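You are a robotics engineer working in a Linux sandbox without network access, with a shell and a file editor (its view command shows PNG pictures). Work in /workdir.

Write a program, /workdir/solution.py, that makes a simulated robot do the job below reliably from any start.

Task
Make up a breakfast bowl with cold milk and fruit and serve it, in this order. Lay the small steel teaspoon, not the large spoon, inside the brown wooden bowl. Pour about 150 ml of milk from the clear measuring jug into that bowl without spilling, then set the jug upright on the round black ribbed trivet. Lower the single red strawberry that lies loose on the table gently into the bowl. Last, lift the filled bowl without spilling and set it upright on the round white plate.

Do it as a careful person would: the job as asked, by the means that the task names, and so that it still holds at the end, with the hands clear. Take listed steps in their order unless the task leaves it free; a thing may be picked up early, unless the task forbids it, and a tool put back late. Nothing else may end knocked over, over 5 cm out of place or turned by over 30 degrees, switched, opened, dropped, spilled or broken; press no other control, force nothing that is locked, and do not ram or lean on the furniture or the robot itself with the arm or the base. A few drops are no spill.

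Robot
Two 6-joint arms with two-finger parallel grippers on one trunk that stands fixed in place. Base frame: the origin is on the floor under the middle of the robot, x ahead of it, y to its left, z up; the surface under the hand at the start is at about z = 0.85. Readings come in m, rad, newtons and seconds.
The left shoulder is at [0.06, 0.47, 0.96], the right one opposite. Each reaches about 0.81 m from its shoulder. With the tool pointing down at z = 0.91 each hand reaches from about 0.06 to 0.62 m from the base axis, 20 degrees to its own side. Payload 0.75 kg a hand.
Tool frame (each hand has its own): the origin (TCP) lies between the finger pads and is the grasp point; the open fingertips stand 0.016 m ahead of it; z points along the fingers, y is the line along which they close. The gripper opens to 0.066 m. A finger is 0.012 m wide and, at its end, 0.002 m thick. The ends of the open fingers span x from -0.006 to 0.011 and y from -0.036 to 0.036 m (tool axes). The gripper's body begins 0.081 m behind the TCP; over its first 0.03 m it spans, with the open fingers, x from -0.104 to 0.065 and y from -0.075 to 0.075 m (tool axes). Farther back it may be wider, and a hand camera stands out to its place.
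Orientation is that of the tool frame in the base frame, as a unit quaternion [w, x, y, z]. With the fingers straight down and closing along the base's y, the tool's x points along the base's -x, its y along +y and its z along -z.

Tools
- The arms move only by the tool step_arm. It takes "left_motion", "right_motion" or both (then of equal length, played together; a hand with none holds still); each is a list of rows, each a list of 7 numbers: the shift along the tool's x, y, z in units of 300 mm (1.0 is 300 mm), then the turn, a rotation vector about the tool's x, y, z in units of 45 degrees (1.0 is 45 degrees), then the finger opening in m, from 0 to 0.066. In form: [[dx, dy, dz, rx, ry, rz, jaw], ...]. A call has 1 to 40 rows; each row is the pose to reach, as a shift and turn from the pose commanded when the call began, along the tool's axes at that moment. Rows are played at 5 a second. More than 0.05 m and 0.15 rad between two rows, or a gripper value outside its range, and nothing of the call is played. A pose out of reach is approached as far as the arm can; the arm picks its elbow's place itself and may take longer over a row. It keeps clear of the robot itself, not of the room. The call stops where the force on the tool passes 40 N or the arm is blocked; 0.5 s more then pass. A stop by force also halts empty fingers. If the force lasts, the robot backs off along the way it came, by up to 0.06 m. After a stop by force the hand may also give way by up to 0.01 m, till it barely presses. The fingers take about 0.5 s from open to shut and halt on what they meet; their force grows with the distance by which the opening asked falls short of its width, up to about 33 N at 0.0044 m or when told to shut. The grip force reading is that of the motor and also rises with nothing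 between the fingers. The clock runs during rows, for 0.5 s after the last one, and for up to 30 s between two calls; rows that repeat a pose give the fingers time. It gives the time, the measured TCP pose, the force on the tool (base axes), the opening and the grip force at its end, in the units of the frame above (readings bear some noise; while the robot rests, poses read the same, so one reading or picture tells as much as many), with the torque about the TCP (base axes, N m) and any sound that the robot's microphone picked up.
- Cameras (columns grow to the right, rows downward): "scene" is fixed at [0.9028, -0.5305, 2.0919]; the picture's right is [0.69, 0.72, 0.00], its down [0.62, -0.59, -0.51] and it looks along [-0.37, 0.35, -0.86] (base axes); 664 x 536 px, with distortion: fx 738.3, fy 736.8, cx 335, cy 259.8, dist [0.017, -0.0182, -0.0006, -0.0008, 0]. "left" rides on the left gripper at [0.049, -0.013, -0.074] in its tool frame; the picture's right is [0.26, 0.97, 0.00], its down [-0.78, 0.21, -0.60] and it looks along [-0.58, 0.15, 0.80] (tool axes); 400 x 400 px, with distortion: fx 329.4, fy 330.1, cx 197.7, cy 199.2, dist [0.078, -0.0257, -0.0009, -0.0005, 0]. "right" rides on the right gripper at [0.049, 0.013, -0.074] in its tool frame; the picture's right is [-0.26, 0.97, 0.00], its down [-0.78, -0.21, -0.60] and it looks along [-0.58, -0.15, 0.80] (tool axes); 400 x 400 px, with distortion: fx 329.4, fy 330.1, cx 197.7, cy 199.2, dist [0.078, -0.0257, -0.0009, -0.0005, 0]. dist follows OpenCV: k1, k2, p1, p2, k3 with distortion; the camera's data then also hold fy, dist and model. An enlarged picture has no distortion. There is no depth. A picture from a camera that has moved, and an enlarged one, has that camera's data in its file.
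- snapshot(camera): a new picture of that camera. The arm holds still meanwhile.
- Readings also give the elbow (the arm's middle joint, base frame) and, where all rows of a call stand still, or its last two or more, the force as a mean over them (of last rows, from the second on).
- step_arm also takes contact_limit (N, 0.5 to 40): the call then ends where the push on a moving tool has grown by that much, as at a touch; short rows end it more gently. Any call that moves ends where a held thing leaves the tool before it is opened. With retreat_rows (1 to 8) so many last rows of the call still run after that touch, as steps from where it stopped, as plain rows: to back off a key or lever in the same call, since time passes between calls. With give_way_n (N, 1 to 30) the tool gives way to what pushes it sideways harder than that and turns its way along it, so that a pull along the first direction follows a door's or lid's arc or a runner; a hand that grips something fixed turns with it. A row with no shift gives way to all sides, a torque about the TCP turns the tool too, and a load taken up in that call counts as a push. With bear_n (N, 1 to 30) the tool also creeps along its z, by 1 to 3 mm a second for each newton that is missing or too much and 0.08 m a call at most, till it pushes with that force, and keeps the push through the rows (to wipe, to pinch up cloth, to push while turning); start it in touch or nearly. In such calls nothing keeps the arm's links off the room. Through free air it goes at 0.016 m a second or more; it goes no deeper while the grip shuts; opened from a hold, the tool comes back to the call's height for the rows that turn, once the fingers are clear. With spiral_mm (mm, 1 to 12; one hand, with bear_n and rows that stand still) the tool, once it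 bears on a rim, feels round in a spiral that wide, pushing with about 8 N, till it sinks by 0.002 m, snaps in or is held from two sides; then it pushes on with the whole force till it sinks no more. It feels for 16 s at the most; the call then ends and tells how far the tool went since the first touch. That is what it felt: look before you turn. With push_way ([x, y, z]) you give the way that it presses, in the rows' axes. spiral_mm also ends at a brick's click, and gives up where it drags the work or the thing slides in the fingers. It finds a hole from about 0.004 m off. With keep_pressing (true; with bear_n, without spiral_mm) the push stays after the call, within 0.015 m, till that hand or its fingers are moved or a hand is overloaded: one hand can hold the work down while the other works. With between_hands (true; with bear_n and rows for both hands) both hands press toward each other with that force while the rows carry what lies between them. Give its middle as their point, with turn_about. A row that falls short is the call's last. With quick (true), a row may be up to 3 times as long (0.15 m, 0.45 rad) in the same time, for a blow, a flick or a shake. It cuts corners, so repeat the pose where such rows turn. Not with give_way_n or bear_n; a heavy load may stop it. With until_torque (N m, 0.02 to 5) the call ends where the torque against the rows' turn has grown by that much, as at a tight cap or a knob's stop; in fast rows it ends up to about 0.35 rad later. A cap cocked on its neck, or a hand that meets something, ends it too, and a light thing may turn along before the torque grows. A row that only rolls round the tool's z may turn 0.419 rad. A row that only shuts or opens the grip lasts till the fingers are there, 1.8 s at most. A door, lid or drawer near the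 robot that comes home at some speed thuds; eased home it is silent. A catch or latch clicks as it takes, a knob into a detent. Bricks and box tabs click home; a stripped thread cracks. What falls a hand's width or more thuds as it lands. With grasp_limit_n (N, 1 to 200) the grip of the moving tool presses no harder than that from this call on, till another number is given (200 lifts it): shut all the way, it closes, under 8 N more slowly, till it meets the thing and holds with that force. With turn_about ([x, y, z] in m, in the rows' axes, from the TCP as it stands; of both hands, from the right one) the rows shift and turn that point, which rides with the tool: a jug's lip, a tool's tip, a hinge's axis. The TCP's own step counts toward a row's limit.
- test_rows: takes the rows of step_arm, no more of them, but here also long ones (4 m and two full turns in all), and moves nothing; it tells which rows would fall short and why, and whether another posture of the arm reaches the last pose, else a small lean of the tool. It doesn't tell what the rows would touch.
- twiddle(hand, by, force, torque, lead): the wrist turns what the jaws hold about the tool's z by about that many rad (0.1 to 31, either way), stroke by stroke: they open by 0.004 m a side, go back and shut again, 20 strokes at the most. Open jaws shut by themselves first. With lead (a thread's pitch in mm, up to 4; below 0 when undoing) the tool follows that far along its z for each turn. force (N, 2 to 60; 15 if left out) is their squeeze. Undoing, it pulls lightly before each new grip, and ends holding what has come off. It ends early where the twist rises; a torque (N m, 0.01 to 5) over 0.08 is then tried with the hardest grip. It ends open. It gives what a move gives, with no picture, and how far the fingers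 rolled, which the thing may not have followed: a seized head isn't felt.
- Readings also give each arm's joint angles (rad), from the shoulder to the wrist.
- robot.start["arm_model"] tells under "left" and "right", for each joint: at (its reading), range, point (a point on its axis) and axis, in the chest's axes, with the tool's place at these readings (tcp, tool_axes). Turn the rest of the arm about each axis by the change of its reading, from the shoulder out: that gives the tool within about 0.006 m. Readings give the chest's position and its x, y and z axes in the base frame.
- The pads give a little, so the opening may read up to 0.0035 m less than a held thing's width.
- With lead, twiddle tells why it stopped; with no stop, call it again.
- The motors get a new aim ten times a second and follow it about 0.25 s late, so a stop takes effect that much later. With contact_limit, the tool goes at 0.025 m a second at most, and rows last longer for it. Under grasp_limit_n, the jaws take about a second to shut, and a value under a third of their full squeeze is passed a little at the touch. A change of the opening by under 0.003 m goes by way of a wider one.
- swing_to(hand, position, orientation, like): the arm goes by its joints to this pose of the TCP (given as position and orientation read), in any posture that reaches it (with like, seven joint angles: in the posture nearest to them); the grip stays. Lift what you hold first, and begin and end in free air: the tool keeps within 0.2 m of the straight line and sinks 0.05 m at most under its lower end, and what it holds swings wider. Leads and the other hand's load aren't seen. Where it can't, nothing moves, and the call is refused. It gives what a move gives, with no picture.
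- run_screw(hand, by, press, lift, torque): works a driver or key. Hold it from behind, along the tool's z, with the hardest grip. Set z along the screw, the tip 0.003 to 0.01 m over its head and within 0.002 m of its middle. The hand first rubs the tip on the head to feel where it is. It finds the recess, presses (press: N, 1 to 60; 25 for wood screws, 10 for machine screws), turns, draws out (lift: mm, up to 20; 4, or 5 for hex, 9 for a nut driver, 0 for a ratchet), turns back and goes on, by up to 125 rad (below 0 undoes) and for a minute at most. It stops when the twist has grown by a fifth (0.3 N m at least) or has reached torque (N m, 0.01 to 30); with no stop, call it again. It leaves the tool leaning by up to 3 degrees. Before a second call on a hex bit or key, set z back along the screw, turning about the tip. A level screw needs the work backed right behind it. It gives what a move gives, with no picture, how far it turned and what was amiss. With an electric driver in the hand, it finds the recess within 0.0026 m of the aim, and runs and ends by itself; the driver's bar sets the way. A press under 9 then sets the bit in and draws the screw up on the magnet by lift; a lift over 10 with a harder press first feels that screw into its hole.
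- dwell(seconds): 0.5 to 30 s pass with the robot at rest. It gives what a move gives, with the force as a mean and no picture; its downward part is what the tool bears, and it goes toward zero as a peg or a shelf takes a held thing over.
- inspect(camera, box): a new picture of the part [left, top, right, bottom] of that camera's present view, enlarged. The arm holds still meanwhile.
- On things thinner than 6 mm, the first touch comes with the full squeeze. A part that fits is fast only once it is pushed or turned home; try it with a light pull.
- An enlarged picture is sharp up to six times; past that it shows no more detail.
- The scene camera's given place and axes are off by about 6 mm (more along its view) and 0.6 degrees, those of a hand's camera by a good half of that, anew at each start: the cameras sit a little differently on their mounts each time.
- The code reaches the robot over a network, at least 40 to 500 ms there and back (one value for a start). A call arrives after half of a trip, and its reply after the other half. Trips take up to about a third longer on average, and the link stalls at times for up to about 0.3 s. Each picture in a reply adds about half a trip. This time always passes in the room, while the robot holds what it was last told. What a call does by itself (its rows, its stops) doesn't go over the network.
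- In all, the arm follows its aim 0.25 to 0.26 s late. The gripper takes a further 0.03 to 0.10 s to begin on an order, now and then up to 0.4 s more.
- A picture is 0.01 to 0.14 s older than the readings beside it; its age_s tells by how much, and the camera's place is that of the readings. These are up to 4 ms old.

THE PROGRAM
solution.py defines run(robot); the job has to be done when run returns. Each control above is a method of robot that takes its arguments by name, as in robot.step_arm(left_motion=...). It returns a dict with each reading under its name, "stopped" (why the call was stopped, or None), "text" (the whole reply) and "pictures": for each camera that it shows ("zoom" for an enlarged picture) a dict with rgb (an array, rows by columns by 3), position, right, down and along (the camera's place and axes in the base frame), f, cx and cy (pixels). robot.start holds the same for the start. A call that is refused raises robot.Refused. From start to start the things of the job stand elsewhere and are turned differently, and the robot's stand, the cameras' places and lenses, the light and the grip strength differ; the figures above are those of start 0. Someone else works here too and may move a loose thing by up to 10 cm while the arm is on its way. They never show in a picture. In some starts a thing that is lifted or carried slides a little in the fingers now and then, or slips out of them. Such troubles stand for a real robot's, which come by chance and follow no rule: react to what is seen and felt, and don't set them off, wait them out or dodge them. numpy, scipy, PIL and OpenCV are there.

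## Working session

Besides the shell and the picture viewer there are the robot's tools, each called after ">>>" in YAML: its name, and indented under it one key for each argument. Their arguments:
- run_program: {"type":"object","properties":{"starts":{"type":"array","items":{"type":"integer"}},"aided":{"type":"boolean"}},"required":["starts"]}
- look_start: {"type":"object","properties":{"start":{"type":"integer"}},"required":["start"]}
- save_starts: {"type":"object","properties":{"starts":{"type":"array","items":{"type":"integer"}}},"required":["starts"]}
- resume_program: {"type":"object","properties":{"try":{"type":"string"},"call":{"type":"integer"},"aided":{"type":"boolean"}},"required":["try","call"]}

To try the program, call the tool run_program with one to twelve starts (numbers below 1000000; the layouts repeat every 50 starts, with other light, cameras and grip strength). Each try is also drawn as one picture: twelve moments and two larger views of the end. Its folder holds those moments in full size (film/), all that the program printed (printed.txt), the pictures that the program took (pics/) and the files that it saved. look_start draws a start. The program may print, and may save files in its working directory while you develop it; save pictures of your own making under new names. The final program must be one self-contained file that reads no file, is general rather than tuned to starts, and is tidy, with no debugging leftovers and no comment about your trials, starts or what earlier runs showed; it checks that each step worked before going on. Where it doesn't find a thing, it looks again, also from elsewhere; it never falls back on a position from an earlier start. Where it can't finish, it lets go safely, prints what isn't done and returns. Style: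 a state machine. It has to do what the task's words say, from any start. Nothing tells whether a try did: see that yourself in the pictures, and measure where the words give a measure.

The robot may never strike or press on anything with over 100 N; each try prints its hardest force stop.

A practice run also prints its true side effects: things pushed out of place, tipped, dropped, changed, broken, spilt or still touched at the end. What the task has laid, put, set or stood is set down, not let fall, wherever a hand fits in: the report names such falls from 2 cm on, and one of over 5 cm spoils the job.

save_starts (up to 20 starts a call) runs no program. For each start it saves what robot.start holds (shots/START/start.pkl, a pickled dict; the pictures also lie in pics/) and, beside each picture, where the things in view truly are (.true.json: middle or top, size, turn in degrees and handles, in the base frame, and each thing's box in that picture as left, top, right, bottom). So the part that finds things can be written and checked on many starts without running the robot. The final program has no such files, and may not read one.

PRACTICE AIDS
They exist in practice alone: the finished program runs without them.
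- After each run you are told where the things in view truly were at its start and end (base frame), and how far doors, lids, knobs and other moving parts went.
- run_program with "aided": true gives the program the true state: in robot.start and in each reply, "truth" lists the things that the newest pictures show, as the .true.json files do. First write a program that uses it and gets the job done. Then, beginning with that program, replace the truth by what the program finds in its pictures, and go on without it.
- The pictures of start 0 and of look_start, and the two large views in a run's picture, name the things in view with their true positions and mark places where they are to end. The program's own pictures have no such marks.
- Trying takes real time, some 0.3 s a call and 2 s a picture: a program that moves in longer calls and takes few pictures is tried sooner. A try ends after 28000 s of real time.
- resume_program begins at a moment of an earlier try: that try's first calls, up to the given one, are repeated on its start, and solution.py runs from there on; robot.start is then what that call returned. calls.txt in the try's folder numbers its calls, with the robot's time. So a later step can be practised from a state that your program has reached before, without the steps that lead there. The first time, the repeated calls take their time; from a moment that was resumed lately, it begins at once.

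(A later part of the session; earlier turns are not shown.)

```bash
cd /workdir; cat > /tmp/tab.py <<'E'
import json,pickle,numpy as np
names=set()
for s in range(50):
    d=pickle.load(open(f'shots/{s}/start.pkl','rb'))
    T={}
    for c in ('scene','left','right'):
        for t in json.load(open(f'shots/{s}/pics/000_{c}.true.json'))['things']:
            if 'top' in t: t['centre']=t['top']
            T[t['name']]=t
            names.add((t['name'],tuple(t.get('size',()))))
    def f(n,y=True):
        t=T.get(n)
        if t is None: return '--'
        return f"({t['centre'][0]:.2f},{t['centre'][1]:5.2f}"+(f",{t['yaw']:4.0f})" if y else ')')
    p=d['pictures']['scene']
    print(s,'sp',f('teaspoon'),'bowl',f('wooden bowl',0),'jug',f('measuring jug'),'tr',f('trivet',0),'st',f('strawberry',0),'pl',f('side plate',0),'cam',np.round(p['position'],2),int(p['f']),[ (n,t['centre']) for n,t in T.items() if n not in ('teaspoon','wooden bowl','measuring jug','trivet','strawberry','side plate')] or '')
print(names)
E
python3 /tmp/tab.py
```

```text
0 sp (0.27,-0.02,  45) bowl (0.42,-0.00) jug (0.30, 0.30, 109) tr (0.62, 0.20) st (0.26,-0.20) pl (0.46,-0.28) cam [ 0.9  -0.53  2.09] 738 
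1 sp (0.34, 0.04, 177) bowl (0.50,-0.03) jug (0.36, 0.20, -77) tr (0.71, 0.27) st (0.32,-0.20) pl (0.52,-0.31) cam [0.99 0.22 1.77] 514 
2 sp (0.28,-0.04, 108) bowl (0.45,-0.04) jug (0.34, 0.19,  22) tr (0.59, 0.28) st (0.27,-0.30) pl (0.42,-0.26) cam [0.72 0.65 1.52] 550 
3 sp (0.28, 0.02,-175) bowl (0.45,-0.03) jug (0.38, 0.26,  52) tr (0.66, 0.18) st (0.24,-0.25) pl (0.46,-0.28) cam [0.58 0.68 1.63] 661 
4 sp (0.26,-0.14, 105) bowl (0.45,-0.03) jug (0.36, 0.25,-112) tr (0.63, 0.27) st (0.32,-0.18) pl (0.51,-0.24) cam [1.12 0.12 1.57] 589 
5 sp (0.34,-0.01, 117) bowl (0.49, 0.01) jug (0.39, 0.31,  -8) tr (0.67, 0.29) st (0.29,-0.26) pl (0.47,-0.25) cam [ 1.09 -0.02  1.66] 598 
6 sp (0.27, 0.01, 114) bowl (0.42, 0.00) jug (0.32, 0.24,-138) tr (0.60, 0.21) st (0.25,-0.25) pl (0.40,-0.20) cam [0.99 0.34 1.57] 593 
7 sp (0.27,-0.06,  83) bowl (0.47,-0.07) jug (0.35, 0.20,  78) tr (0.56, 0.22) st (0.34,-0.17) pl (0.47,-0.32) cam [0.87 0.83 1.8 ] 738 
8 sp (0.27,-0.09,  77) bowl (0.43,-0.11) jug (0.30, 0.18, -11) tr (0.55, 0.14) st (0.28,-0.21) pl (0.49,-0.33) cam [1.   0.2  1.62] 645 
9 sp (0.31,-0.08,-100) bowl (0.51,-0.01) jug (0.36, 0.21,  22) tr (0.61, 0.29) st (0.30,-0.26) pl (0.51,-0.28) cam [1.02 0.41 1.59] 612 
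10 sp (0.27, 0.06, 116) bowl (0.43, 0.05) jug (0.34, 0.27, 176) tr (0.60, 0.33) st (0.27,-0.22) pl (0.47,-0.21) cam [ 0.79 -0.55  1.66] 567 
11 sp (0.32,-0.05,-120) bowl (0.56,-0.03) jug (0.35, 0.26, 117) tr (0.73, 0.21) st (0.34,-0.22) pl (0.51,-0.32) cam [ 0.87 -0.45  1.75] 582 
12 sp (0.32, 0.00,  75) bowl (0.45,-0.04) jug (0.33, 0.17, 167) tr (0.55, 0.30) st (0.30,-0.20) pl (0.43,-0.24) cam [0.79 0.26 1.79] 544 
13 sp (0.28,-0.01, 104) bowl (0.45,-0.05) jug (0.34, 0.18,  48) tr (0.64, 0.19) st (0.29,-0.26) pl (0.48,-0.32) cam [ 1.03 -0.02  1.71] 590 
14 sp (0.32, 0.01, 134) bowl (0.53,-0.01) jug (0.41, 0.18, -27) tr (0.68, 0.25) st (0.34,-0.16) pl (0.53,-0.33) cam [0.83 0.56 1.61] 582 
15 sp (0.26, 0.01,-103) bowl (0.40, 0.02) jug (0.39, 0.30, -90) tr (0.60, 0.24) st (0.25,-0.20) pl (0.51,-0.29) cam [ 0.87 -0.27  1.81] 566 
16 sp (0.27,-0.06,  62) bowl (0.47,-0.04) jug (0.36, 0.25,  26) tr (0.65, 0.19) st (0.27,-0.22) pl (0.43,-0.25) cam [ 0.67 -0.45  1.74] 597 
17 sp (0.32,-0.04,  21) bowl (0.49, 0.03) jug (0.29, 0.16, -87) tr (0.61, 0.28) st (0.25,-0.23) pl (0.48,-0.23) cam [1.06 0.   1.63] 624 
18 sp (0.28, 0.03,  44) bowl (0.47,-0.03) jug (0.30, 0.29, -36) tr (0.54, 0.30) st (0.25,-0.24) pl (0.43,-0.26) cam [ 0.71 -0.4   1.82] 573 
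19 sp (0.38,-0.01, -87) bowl (0.51,-0.08) jug (0.38, 0.28,  31) tr (0.63, 0.20) st (0.32,-0.29) pl (0.51,-0.29) cam [ 0.79 -0.39  1.8 ] 598 
20 sp (0.29,-0.07, -80) bowl (0.43,-0.01) jug (0.32, 0.29, 173) tr (0.68, 0.20) st (0.29,-0.29) pl (0.48,-0.33) cam [0.89 0.19 1.82] 517 [('kitchen scale tare button', [0.664, -0.305, 0.869])]
21 sp (0.32,-0.04, 118) bowl (0.53,-0.02) jug (0.43, 0.31, 132) tr (0.69, 0.31) st (0.34,-0.25) pl (0.55,-0.25) cam [1.01 0.19 1.77] 533 
22 sp (0.25,-0.11, 103) bowl (0.42,-0.05) jug (0.32, 0.23, 121) tr (0.64, 0.18) st (0.26,-0.32) pl (0.42,-0.28) cam [0.88 0.25 1.73] 511 
23 sp (0.29,-0.12, -90) bowl (0.41,-0.10) jug (0.31, 0.21, -67) tr (0.69, 0.14) st (0.30,-0.28) pl (0.47,-0.33) cam [ 1.   -0.24  1.71] 593 [('kitchen scale tare button', [0.664, -0.355, 0.869])]
24 sp (0.27,-0.04,  62) bowl (0.47,-0.01) jug (0.29, 0.19,  95) tr (0.60, 0.26) st (0.33,-0.21) pl (0.50,-0.23) cam [0.86 0.25 1.77] 584 
25 sp (0.34, 0.03, 133) bowl (0.56, 0.03) jug (0.32, 0.21, 104) tr (0.60, 0.27) st (0.27,-0.14) pl (0.41,-0.27) cam [0.84 0.35 1.71] 531 
26 sp (0.33, 0.05,  97) bowl (0.48,-0.06) jug (0.41, 0.27,-102) tr (0.71, 0.26) st (0.29,-0.21) pl (0.55,-0.30) cam [0.75 0.57 1.73] 556 
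27 sp (0.28, 0.01, 135) bowl (0.45,-0.03) jug (0.36, 0.31,  79) tr (0.66, 0.20) st (0.29,-0.12) pl (0.43,-0.30) cam [ 0.96 -0.19  1.75] 626 
28 sp (0.31,-0.02, -90) bowl (0.52, 0.01) jug (0.37, 0.23, -31) tr (0.66, 0.24) st (0.31,-0.15) pl (0.51,-0.25) cam [0.84 0.35 1.76] 551 
29 sp (0.28, 0.03, -87) bowl (0.39, 0.06) jug (0.43, 0.24, -93) tr (0.64, 0.21) st (0.25,-0.14) pl (0.45,-0.25) cam [ 0.46 -0.62  1.74] 561 
30 sp (0.29,-0.03, -33) bowl (0.52,-0.03) jug (0.32, 0.23,  56) tr (0.56, 0.26) st (0.26,-0.29) pl (0.43,-0.28) cam [0.97 0.5  2.01] 738 
31 sp (0.30,-0.14,   1) bowl (0.41,-0.03) jug (0.32, 0.28,   4) tr (0.66, 0.21) st (0.32,-0.23) pl (0.51,-0.28) cam [0.33 0.74 1.56] 683 
32 sp (0.28,-0.04,  81) bowl (0.43, 0.00) jug (0.40, 0.28, -38) tr (0.65, 0.27) st (0.27,-0.15) pl (0.45,-0.23) cam [1.01 0.27 1.63] 525 
33 sp (0.28, 0.10,   2) bowl (0.45, 0.06) jug (0.33, 0.36,  72) tr (0.56, 0.35) st (0.30,-0.07) pl (0.46,-0.15) cam [0.9  0.41 1.72] 594 
34 sp (0.28,-0.01, -74) bowl (0.45,-0.01) jug (0.31, 0.21,  52) tr (0.54, 0.24) st (0.25,-0.21) pl (0.43,-0.32) cam [1.04 0.01 1.65] 638 
35 sp (0.32, 0.02,  91) bowl (0.45, 0.01) jug (0.31, 0.28, -19) tr (0.70, 0.23) st (0.29,-0.16) pl (0.48,-0.24) cam [ 1.05 -0.07  1.71] 575 
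36 sp (0.35, 0.00, 173) bowl (0.57,-0.05) jug (0.36, 0.25,-103) tr (0.61, 0.28) st (0.29,-0.20) pl (0.49,-0.28) cam [1.07 0.12 1.65] 587 
37 sp (0.27,-0.04, 108) bowl (0.47,-0.14) jug (0.35, 0.16, -66) tr (0.58, 0.24) st (0.26,-0.29) pl (0.41,-0.36) cam [ 0.95 -0.23  1.73] 676 
38 sp (0.25,-0.04,  90) bowl (0.40, 0.03) jug (0.32, 0.28,  77) tr (0.56, 0.27) st (0.24,-0.19) pl (0.39,-0.21) cam [ 0.64 -0.55  1.63] 598 
39 sp (0.28, 0.00,-121) bowl (0.46, 0.00) jug (0.32, 0.27,-164) tr (0.58, 0.27) st (0.38,-0.15) pl (0.39,-0.31) cam [0.69 0.44 1.74] 585 
40 sp (0.28,-0.04, -97) bowl (0.41, 0.01) jug (0.30, 0.22, -96) tr (0.63, 0.22) st (0.28,-0.22) pl (0.43,-0.24) cam [0.93 0.8  1.76] 738 
41 sp (0.34,-0.01, 173) bowl (0.57, 0.04) jug (0.35, 0.21,  82) tr (0.62, 0.26) st (0.34,-0.16) pl (0.55,-0.21) cam [ 0.76 -0.5   1.75] 581 
42 sp (0.26, 0.04,  88) bowl (0.42, 0.03) jug (0.34, 0.23, -57) tr (0.63, 0.28) st (0.26,-0.12) pl (0.45,-0.21) cam [0.41 0.7  1.63] 606 
43 sp (0.32,-0.17, 117) bowl (0.54,-0.08) jug (0.38, 0.08,-175) tr (0.61, 0.24) st (0.31,-0.29) pl (0.53,-0.32) cam [1.   0.13 1.75] 572 
44 sp (0.27,-0.10, 104) bowl (0.59,-0.09) jug (0.38, 0.08,  90) tr (0.58, 0.17) st (0.35,-0.30) pl (0.52,-0.32) cam [0.93 0.4  2.08] 738 
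45 sp (0.32,-0.08, 103) bowl (0.48,-0.03) jug (0.44, 0.29, 144) tr (0.68, 0.21) st (0.31,-0.29) pl (0.56,-0.30) cam [1.13 0.24 1.63] 588 
46 sp (0.25,-0.07, -90) bowl (0.38,-0.04) jug (0.36, 0.16,  39) tr (0.62, 0.13) st (0.28,-0.21) pl (0.48,-0.32) cam [ 0.64 -0.56  1.78] 538 
47 sp (0.26, 0.04,  82) bowl (0.43, 0.07) jug (0.33, 0.31, 127) tr (0.62, 0.31) st (0.31,-0.20) pl (0.45,-0.15) cam [0.78 0.58 1.69] 547 
48 sp (0.30, 0.01, -35) bowl (0.47,-0.02) jug (0.32, 0.22, 156) tr (0.59, 0.26) st (0.27,-0.20) pl (0.41,-0.24) cam [ 0.86 -0.16  1.75] 677 
49 sp (0.25,-0.02, -90) bowl (0.44,-0.02) jug (0.32, 0.24,  -3) tr (0.58, 0.32) st (0.30,-0.06) pl (0.41,-0.24) cam [0.78 0.35 1.79] 571 
{('trivet', (0.122, 0.122)), ('trivet', (0.18, 0.18, 0.018)), ('measuring jug', (0.173, 0.12, 0.145)), ('wooden bowl', (0.154, 0.154, 0.063)), ('strawberry', (0.04, 0.032, 0.03)), ('kitchen scale tare button', ()), ('teaspoon', (0.14, 0.029, 0.014)), ('side plate', (0.2, 0.197, 0.02))}
```

>>> look_start:
  start: 4

```text
time: 0.0
left_position: [0.2722, 0.1011, 1.1177]
left_orientation: [-0.002, -0.001, 1.0, 0.005]
left_contact_force: [0.0, 0.2, 0.7]
left_torque: [-0.01, -0.05, 0.0]
left_opening: 0.0659
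left_finger_force: 0.0
left_joint angles: [1.049, 0.281, 0.0, 1.002, -0.002, 1.873, 1.049]
left_elbow: [0.13, 0.3481, 1.2321]
right_position: [0.2644, -0.1198, 1.1485]
right_orientation: [-0.003, -0.001, 1.0, -0.005]
right_contact_force: [0.2, -0.3, -0.1]
right_torque: [0.05, -0.04, 0.04]
right_opening: 0.0659
right_finger_force: 0.0
right_joint angles: [1.042, 0.239, 0.0, 0.953, 0.002, 1.962, 1.04]
right_elbow: [0.125, -0.3591, 1.2371]
chest position: [0.0001, 0.0, 0.96]
chest axes: [[1.0, 0.0, 0.0], [0.0, 1.0, 0.0], [0.0, 0.0, 1.0]]
pictures: runs/004_start4/pics/000_scene.png, runs/004_start4/pics/000_right.png, runs/004_start4/pics/000_left.png
```

```bash
cd /workdir; python3 -c "
from PIL import Image
W=Image.new('RGB',(400*5,400*3))
for i,s in enumerate([1,2,3,4,5,6,7,8,10,12]):
    W.paste(Image.open(f'shots/{s}/pics/000_left.png'),(400*(i%5),400*(i//5)))
for i,s in enumerate([1,2,3,4,5]):
    W.paste(Image.open(f'shots/{s}/pics/000_right.png'),(400*(i%5),800))
W.save('/tmp/m.png')
"
```

```text
(no output)
```

View /tmp/m.png

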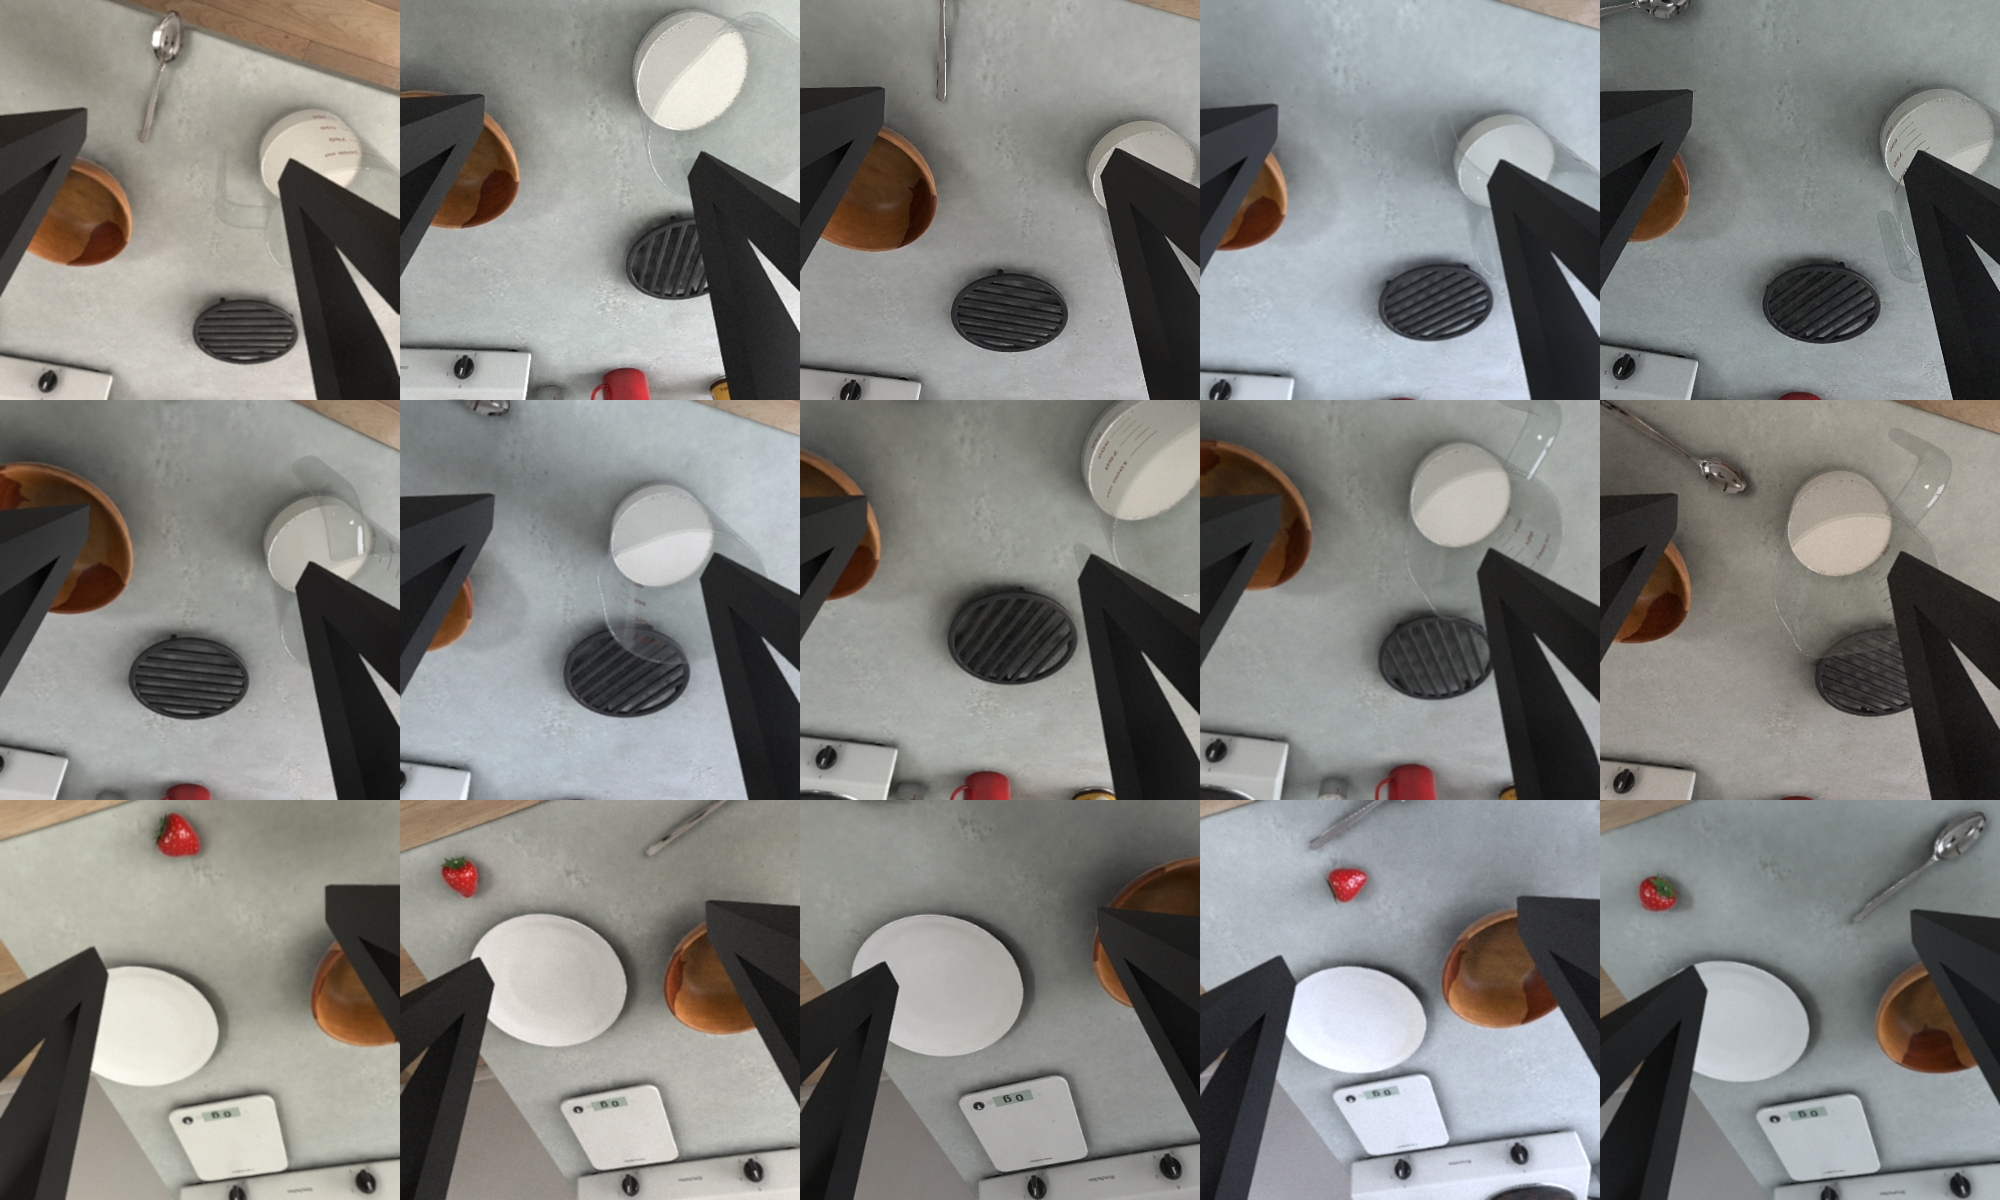

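```bash
cd /workdir; cat > solution.py <<'E'
import numpy as np, pickle, time
def run(robot):
    s=robot.start
    print([m for m in dir(robot) if not m.startswith('_')])
    print(s.keys())
    print(s['truth'])
    T=s['truth']
    things = T['things'] if isinstance(T,dict) and 'things' in T else T
    p=s['pictures']['scene']
    def proj(P):
        d=np.array(P)-p['position']; z=d@p['along']
        return p['cx']+p['f']*(d@p['right'])/z, p['cy']+p['f']*(d@p['down'])/z, z
    def zoom(P,r):
        u,v,z=proj(P); k=r*p['f']/z
        o=robot.inspect(camera='scene',box=[int(u-k),int(v-k),int(u+k),int(v+k)])
        print({a:(b if a!='rgb' else b.shape) for a,b in o['pictures']['zoom'].items()}, [int(u-k),int(v-k),int(u+k),int(v+k)])
        return o
    for t in things:
        if t['name'] in('measuring jug','wooden bowl','teaspoon'):
            o=zoom(t['centre'],0.11)
    print(o['text'], o.keys())
    t0=time.time()
    o=robot.step_arm(left_motion=[[0,0,-0.05,0,0,0,0.066]])
    print(time.time()-t0,o['text'],o.keys(),o['pictures'].keys(), o.get('truth'))
    o=robot.test_rows(left_motion=[[-1,0,0,0,0,0,0.066],[-2,0,0,0,0,0,0.066]])
    print(o)
    o=robot.dwell(seconds=0.5)
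    print(o)
    o=robot.inspect(camera='left',box=[0,0,400,400])
    print({a:(b if a!='rgb' else b.shape) for a,b in o['pictures']['zoom'].items()})
    o=robot.inspect(camera='scene',box=[0,0,664,536])
    print({a:(b if a!='rgb' else b.shape) for a,b in o['pictures']['zoom'].items()})
E
```

```text
(no output)
```

>>> run_program:
  starts: [4]
  aided: true

```text
start 4: the program ran to its end; ended at 4 s after 8 calls; force stops 0; side effects: none; picture: runs/005_start4/film.png
truly, at the start (base frame, m): teaspoon middle [0.26, -0.141, 0.857], turned 105.0 degrees; wooden bowl middle [0.45, -0.033, 0.882], turned -90.0 degrees; measuring jug middle [0.364, 0.249, 0.922], turned -112.0 degrees; trivet top [0.632, 0.271, 0.868], turned -39.0 degrees; strawberry middle [0.318, -0.18, 0.863], turned -88.0 degrees; side plate middle [0.507, -0.241, 0.86], turned -79.0 degrees
truly, at the end (base frame, m): teaspoon middle [0.26, -0.141, 0.857], turned 105.0 degrees; wooden bowl middle [0.45, -0.033, 0.882], turned -90.0 degrees; measuring jug middle [0.364, 0.249, 0.922], turned -112.0 degrees; trivet top [0.632, 0.271, 0.868], turned -39.0 degrees; strawberry middle [0.318, -0.18, 0.863], turned -88.0 degrees; side plate middle [0.507, -0.241, 0.86], turned -79.0 degrees
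ht_finger_force: 0.0\nright_joint angles: [1.042, 0.239, 0.0, 0.958, 0.002, 1.957, 1.04]\nright_elbow: [0.125, -0.3591, 1.2371]\nchest position: [0.0001, 0.0, 0.96]\nchest axes: [[1.0, 0.0, 0.0], [0.0, 1.0, 0.0], [0.0, 0.0, 1.0]]', 'time': 3.4, 'left_position': [0.2703, 0.104, 1.1361], 'left_orientation': [0.0, -0.001, 1.0, 0.003], 'left_contact_force': [-8.3, 14.6, -11.8], 'left_mean force': [-8.67, 15.81, -12.5], 'left_torque': [-0.24, -0.04, -0.07], 'left_opening': 0.0659, 'left_finger_force': 0.1, 'left_joint angles': [1.051, 0.288, 0.0, 0.925, -0.002, 1.934, 1.049], 'left_elbow': [0.1309, 0.3471, 1.2309], 'right_position': [0.2646, -0.1194, 1.1472], 'right_orientation': [-0.003, -0.001, 1.0, -0.005], 'right_contact_force': [4.3, 7.8, 7.4], 'right_mean force': [5.1, 8.1, 8.1], 'right_torque': [-0.21, 0.22, 0.01], 'right_opening': 0.0659, 'right_finger_force': 0.0, 'right_joint angles': [1.042, 0.239, 0.0, 0.958, 0.002, 1.957, 1.04], 'right_elbow': [0.125, -0.3591, 1.2371], 'chest position': [0.0001, 0.0, 0.96], 'chest axes': [[1.0, 0.0, 0.0], [0.0, 1.0, 0.0], [0.0, 0.0, 1.0]], 'truth': [{'name': 'teaspoon', 'centre': [0.26, -0.141, 0.857], 'size': [0.14, 0.029, 0.014], 'yaw': 105.0, 'tilt': 0, 'foot_top_z': [0.85, 0.864], 'handles': [[0.265, -0.16, 0.857]]}, {'name': 'wooden bowl', 'centre': [0.45, -0.033, 0.882], 'size': [0.154, 0.154, 0.063], 'yaw': -90.0, 'tilt': 0, 'foot_top_z': [0.85, 0.913]}, {'name': 'measuring jug', 'centre': [0.364, 0.249, 0.922], 'size': [0.173, 0.12, 0.145], 'yaw': -112.0, 'tilt': 0, 'foot_top_z': [0.85, 0.995], 'handles': [[0.334, 0.175, 0.93]]}, {'name': 'trivet', 'top': [0.632, 0.271, 0.868], 'size': [0.122, 0.122], 'yaw': -39.0}, {'name': 'strawberry', 'centre': [0.318, -0.18, 0.863], 'size': [0.04, 0.032, 0.03], 'yaw': -88.0, 'tilt':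 21, 'foot_top_z': [0.839, 0.886]}, {'name': 'side plate', 'centre': [0.507, -0.241, 0.86], 'size': [0.2, 0.197, 0.02], 'yaw': -79.0, 'tilt': 0, 'foot_top_z': [0.85, 0.87]}], 'pictures': {}}
{'position': array([0.2217, 0.0899, 1.2099]), 'right': array([-0.257 ,  0.9664,  0.0064]), 'down': array([0.7751, 0.2022, 0.5986]), 'along': array([ 0.5772,  0.1587, -0.801 ]), 'f': 337.3, 'cx': 197.6, 'cy': 198.9, 'age_s': 0.044, 'rgb': (400, 400, 3)}
{'position': array([1.1229, 0.1185, 1.5736]), 'right': array([-0.1976,  0.9803,  0.    ]), 'down': array([ 0.6471,  0.1305, -0.7512]), 'along': array([-0.7364, -0.1485, -0.6601]), 'f': 590.4, 'cx': 334.4, 'cy': 259.6, 'age_s': 0.047, 'rgb': (536, 664, 3)}
```

```bash
cd /workdir/runs/005_start4; ls -R; cut -c1-700 printed.txt | head -80; cat calls.txt
```

```text
.:
calls.txt
film
film.png
pics
printed.txt
solution.py

./film:
00_0s.png
01_0s.png
02_0s.png
03_0s.png
04_0s.png
05_0s.png
06_4s.png
07_4s.png
08_4s.png
09_4s.png
10_4s.png
11_4s.png

./pics:
000_left.json
000_left.png
000_right.json
000_right.png
000_scene.json
000_scene.png
001_zoom.json
001_zoom.png
002_zoom.json
002_zoom.png
003_zoom.json
003_zoom.png
007_zoom.json
007_zoom.png
008_zoom.json
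008_zoom.png
['Refused', 'start']
dict_keys(['stopped', 'text', 'time', 'left_position', 'left_orientation', 'left_contact_force', 'left_torque', 'left_opening', 'left_finger_force', 'left_joint angles', 'left_elbow', 'right_position', 'right_orientation', 'right_contact_force', 'right_torque', 'right_opening', 'right_finger_force', 'right_joint angles', 'right_elbow', 'chest position', 'chest axes', 'truth', 'pictures', 'arm_model'])
[{'name': 'teaspoon', 'centre': [0.26, -0.141, 0.857], 'size': [0.14, 0.029, 0.014], 'yaw': 105.0, 'tilt': 0, 'foot_top_z': [0.85, 0.864], 'handles': [[0.265, -0.16, 0.857]]}, {'name': 'wooden bowl', 'centre': [0.45, -0.033, 0.882], 'size': [0.154, 0.154, 0.063], 'yaw': -90.0, 'tilt': 0, 'foot_top_z': [0.85, 0.913]}, {'name': 'measuring jug', 'centre': [0.364, 0.249, 0.922], 'size': [0.173, 0.12, 0.145], 'yaw': -112.0, 'tilt': 0, 'foot_top_z': [0.85, 0.995], 'handles': [[0.334, 0.175, 0.93]]}, {'name': 'trivet', 'top': [0.632, 0.271, 0.868], 'size': [0.122, 0.122], 'yaw': -39.0}, {'name': 'strawberry', 'centre': [0.318, -0.18, 0.863], 'size': [0.04, 0.032, 0.03], 'yaw': -88.0, 'tilt': 21, 'f
{'position': array([1.1229, 0.1185, 1.5736]), 'right': array([-0.1976,  0.9803,  0.    ]), 'down': array([ 0.6471,  0.1305, -0.7512]), 'along': array([-0.7364, -0.1485, -0.6601]), 'f': 2794.0, 'cx': 537.8, 'cy': 402.2, 'age_s': 0.033, 'rgb': (536, 664, 3)} [235, 175, 348, 288]
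{'position': array([1.1229, 0.1185, 1.5736]), 'right': array([-0.1976,  0.9803,  0.    ]), 'down': array([ 0.6471,  0.1305, -0.7512]), 'along': array([-0.7364, -0.1485, -0.6601]), 'f': 2373.7, 'cx': 370.0, 'cy': 112.0, 'age_s': 0.04, 'rgb': (536, 664, 3)} [259, 232, 392, 365]
{'position': array([1.1229, 0.1185, 1.5736]), 'right': array([-0.1976,  0.9803,  0.    ]), 'down': array([ 0.6471,  0.1305, -0.7512]), 'along': array([-0.7364, -0.1485, -0.6601]), 'f': 2356.1, 'cx': -340.6, 'cy': 231.2, 'age_s': 0.033, 'rgb': (536, 664, 3)} [437, 202, 570, 336]
4.00 times; it has an f, cx and cy of its own dict_keys(['stopped', 'text', '4.00 times; it has an f, cx and cy of its own', 'truth', 'pictures'])
0.9745156764984131 time: 1.9
left_position: [0.2703, 0.1041, 1.1356]
left_orientation: [0.0, -0.001, 1.0, 0.003]
left_contact_force: [-10.0, 19.4, -14.9]
left_torque: [-0.29, -0.06, -0.06]
left_opening: 0.0659
left_finger_force: 0.0
left_joint angles: [1.051, 0.286, 0.0, 0.929, -0.002, 1.932, 1.049]
left_elbow: [0.1309, 0.3471, 1.2309]
right_position: [0.2647, -0.1193, 1.1473]
right_orientation: [-0.003, -0.001, 1.0, -0.005]
right_contact_force: [5.2, 8.5, 7.7]
right_torque: [-0.24, 0.21, 0.01]
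right_opening: 0.0659
right_finger_force: 0.0
right_joint angles: [1.042, 0.239, 0.0, 0.956, 0.002, 1.957, 1.04]
right_elbow: [0.125, -0.3591, 1.2371]
left joints allow a turn about the tool's z of: [4.014, -1.92]
chest position: [0.0001, 0.0, 0.96]
chest axes: [[1.0, 0.0, 0.0], [0.0, 1.0, 0.0], [0.0, 0.0, 1.0]] dict_keys(['stopped', 'text', 'time', 'left_position', 'left_orientation', 'left_contact_force', 'left_torque', 'left_opening', 'left_finger_force', 'left_joint angles', 'left_elbow', 'right_position', 'right_orientation', 'right_contact_force', 'right_torque', 'right_opening', 'right_finger_force', 'right_joint angles', 'right_elbow', "left joints allow a turn about the tool's z of", 'chest position', 'chest axes', 'truth', 'pictures']) dict_keys([]) [{'name': 'teaspoon', 'centre': [0.26, -0.141, 0.857], 'size': [0.14, 0.029, 0.014], 'yaw': 105.0, 'tilt': 0, 'foot_top_z': [0.85, 0.864], 'handles': [[0.265, -0.16, 0.857]]}, {'na
{'stopped': None, 'text': 'left hand would fall short: row 1, 2 (row 1: joint 5 at its end (1 is at the shoulder); short by 0.211 m and 0.0 rad; no clear posture reaches the last pose from here)', 'left hand would fall short': 'row 1, 2 (row 1: joint 5 at its end (1 is at the shoulder); short by 0.211 m and 0.0 rad; no clear posture reaches the last pose from here)', 'truth': [{'name': 'teaspoon', 'centre': [0.26, -0.141, 0.857], 'size': [0.14, 0.029, 0.014], 'yaw': 105.0, 'tilt': 0, 'foot_top_z': [0.85, 0.864], 'handles': [[0.265, -0.16, 0.857]]}, {'name': 'wooden bowl', 'centre': [0.45, -0.033, 0.882], 'size': [0.154, 0.154, 0.063], 'yaw': -90.0, 'tilt': 0, 'foot_top_z': [0.85, 0.913]}, {'
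{'stopped': None, 'text': 'time: 3.4\nleft_position: [0.2703, 0.104, 1.1361]\nleft_orientation: [0.0, -0.001, 1.0, 0.003]\nleft_contact_force: [-8.3, 14.6, -11.8]\nleft_mean force: [-8.67, 15.81, -12.5]\nleft_torque: [-0.24, -0.04, -0.07]\nleft_opening: 0.0659\nleft_finger_force: 0.1\nleft_joint angles: [1.051, 0.288, 0.0, 0.925, -0.002, 1.934, 1.049]\nleft_elbow: [0.1309, 0.3471, 1.2309]\nright_position: [0.2646, -0.1194, 1.1472]\nright_orientation: [-0.003, -0.001, 1.0, -0.005]\nright_contact_force: [4.3, 7.8, 7.4]\nright_mean force: [5.1, 8.1, 8.1]\nright_torque: [-0.21, 0.22, 0.01]\nright_opening: 0.0659\nright_finger_force: 0.0\nright_joint angles: [1.042, 0.239, 0.0, 0.958, 0.002, 1.95
{'position': array([0.2217, 0.0899, 1.2099]), 'right': array([-0.257 ,  0.9664,  0.0064]), 'down': array([0.7751, 0.2022, 0.5986]), 'along': array([ 0.5772,  0.1587, -0.801 ]), 'f': 337.3, 'cx': 197.6, 'cy': 198.9, 'age_s': 0.044, 'rgb': (400, 400, 3)}
{'position': array([1.1229, 0.1185, 1.5736]), 'right': array([-0.1976,  0.9803,  0.    ]), 'down': array([ 0.6471,  0.1305, -0.7512]), 'along': array([-0.7364, -0.1485, -0.6601]), 'f': 590.4, 'cx': 334.4, 'cy': 259.6, 'age_s': 0.047, 'rgb': (536, 664, 3)}
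1 0.1 s inspect
2 0.5 s inspect
3 0.8 s inspect
4 1.9 s step_arm
5 2.1 s test_rows
6 3.4 s dwell
7 3.6 s inspect
8 3.9 s inspect
```

```bash
mkdir -p /workdir/dev; cd /workdir; cat > dev/mont.py <<'E'
import sys
from PIL import Image, ImageDraw
def mont(files,out='/tmp/m.png',cols=3,w=None,labels=None):
    ims=[Image.open(f).convert('RGB') if isinstance(f,str) else Image.fromarray(f) for f in files]
    if w: ims=[i.resize((w,int(i.height*w/i.width)),Image.LANCZOS) for i in ims]
    W=max(i.width for i in ims);H=max(i.height for i in ims)
    rows=(len(ims)+cols-1)//cols
    M=Image.new('RGB',(W*min(cols,len(ims)),H*rows))
    d=ImageDraw.Draw(M)
    for k,i in enumerate(ims):
        M.paste(i,(W*(k%cols),H*(k//cols)))
        lab=labels[k] if labels else (files[k].split('/')[-1] if isinstance(files[k],str) else '')
        d.text((W*(k%cols)+3,H*(k//cols)+3),str(lab),fill=(255,255,0))
    M.save(out)
if __name__=='__main__':
    mont(sys.argv[3:],cols=int(sys.argv[1]),w=int(sys.argv[2]) or None)
E
python3 dev/mont.py 3 0 runs/005_start4/pics/00[123]_zoom.png
```

```text
(no output)
```

View /tmp/m.png

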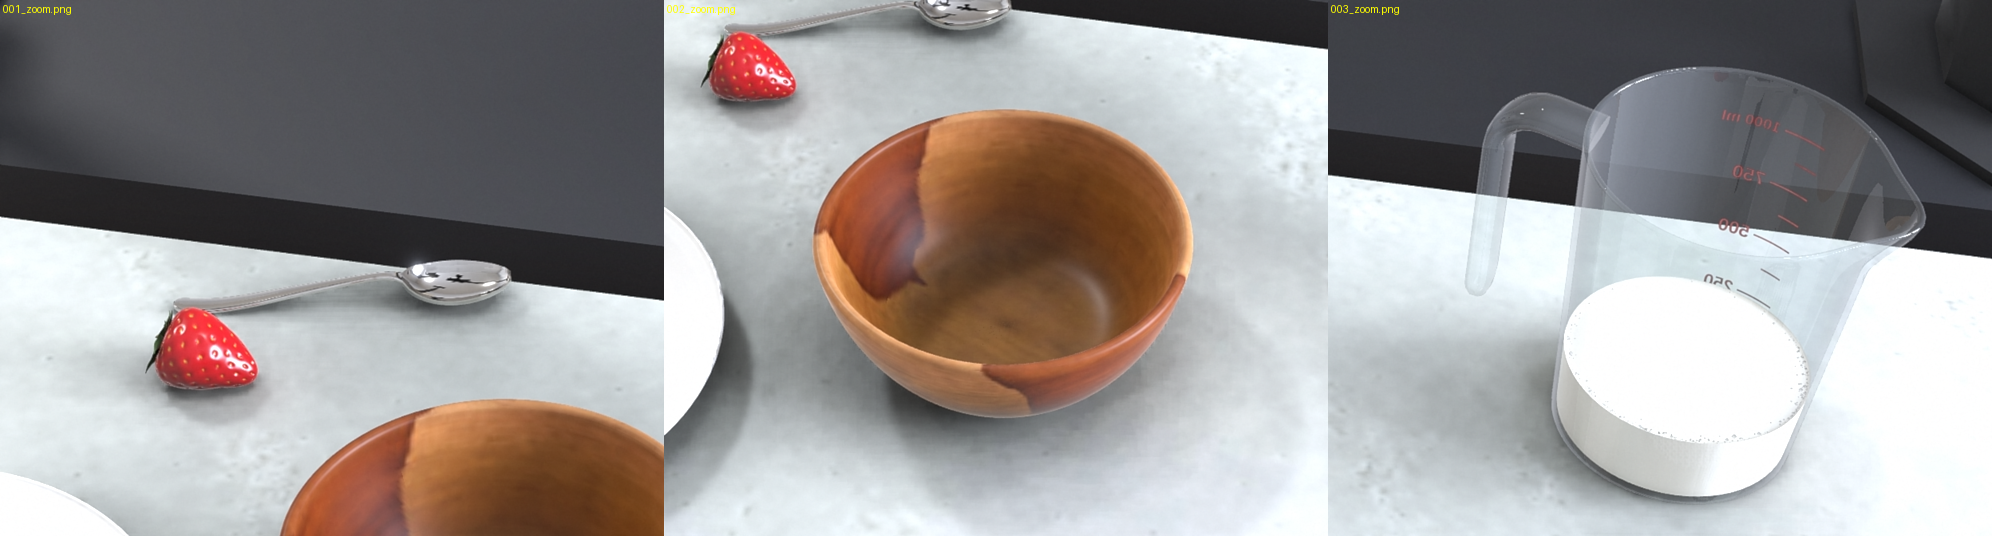

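```bash
cd /workdir; cat > solution.py <<'E'
import numpy as np, pickle, time
def run(robot):
    s=robot.start
    p=s['pictures']['scene']
    out={'start':s,'zoom':{}}
    def proj(P):
        d=np.array(P)-p['position']; z=d@p['along']
        return p['cx']+p['f']*(d@p['right'])/z, p['cy']+p['f']*(d@p['down'])/z, z
    def zoom(P,r):
        u,v,z=proj(P); k=r*p['f']/z
        o=robot.inspect(camera='scene',box=[max(0,int(u-k)),max(0,int(v-k)),min(664,int(u+k)),min(536,int(v+k))])
        return o['pictures']['zoom']
    R={'measuring jug':0.125,'wooden bowl':0.1,'teaspoon':0.09,'strawberry':0.07,'side plate':0.12,'trivet':0.11}
    for t in s['truth']:
        if t['name'] in R and t['name'] not in out['zoom']:
            out['zoom'][t['name']]=zoom(t.get('centre',t.get('top')),R[t['name']])
    pickle.dump(out,open('zooms.pkl','wb'))
E
```

```text
(no output)
```

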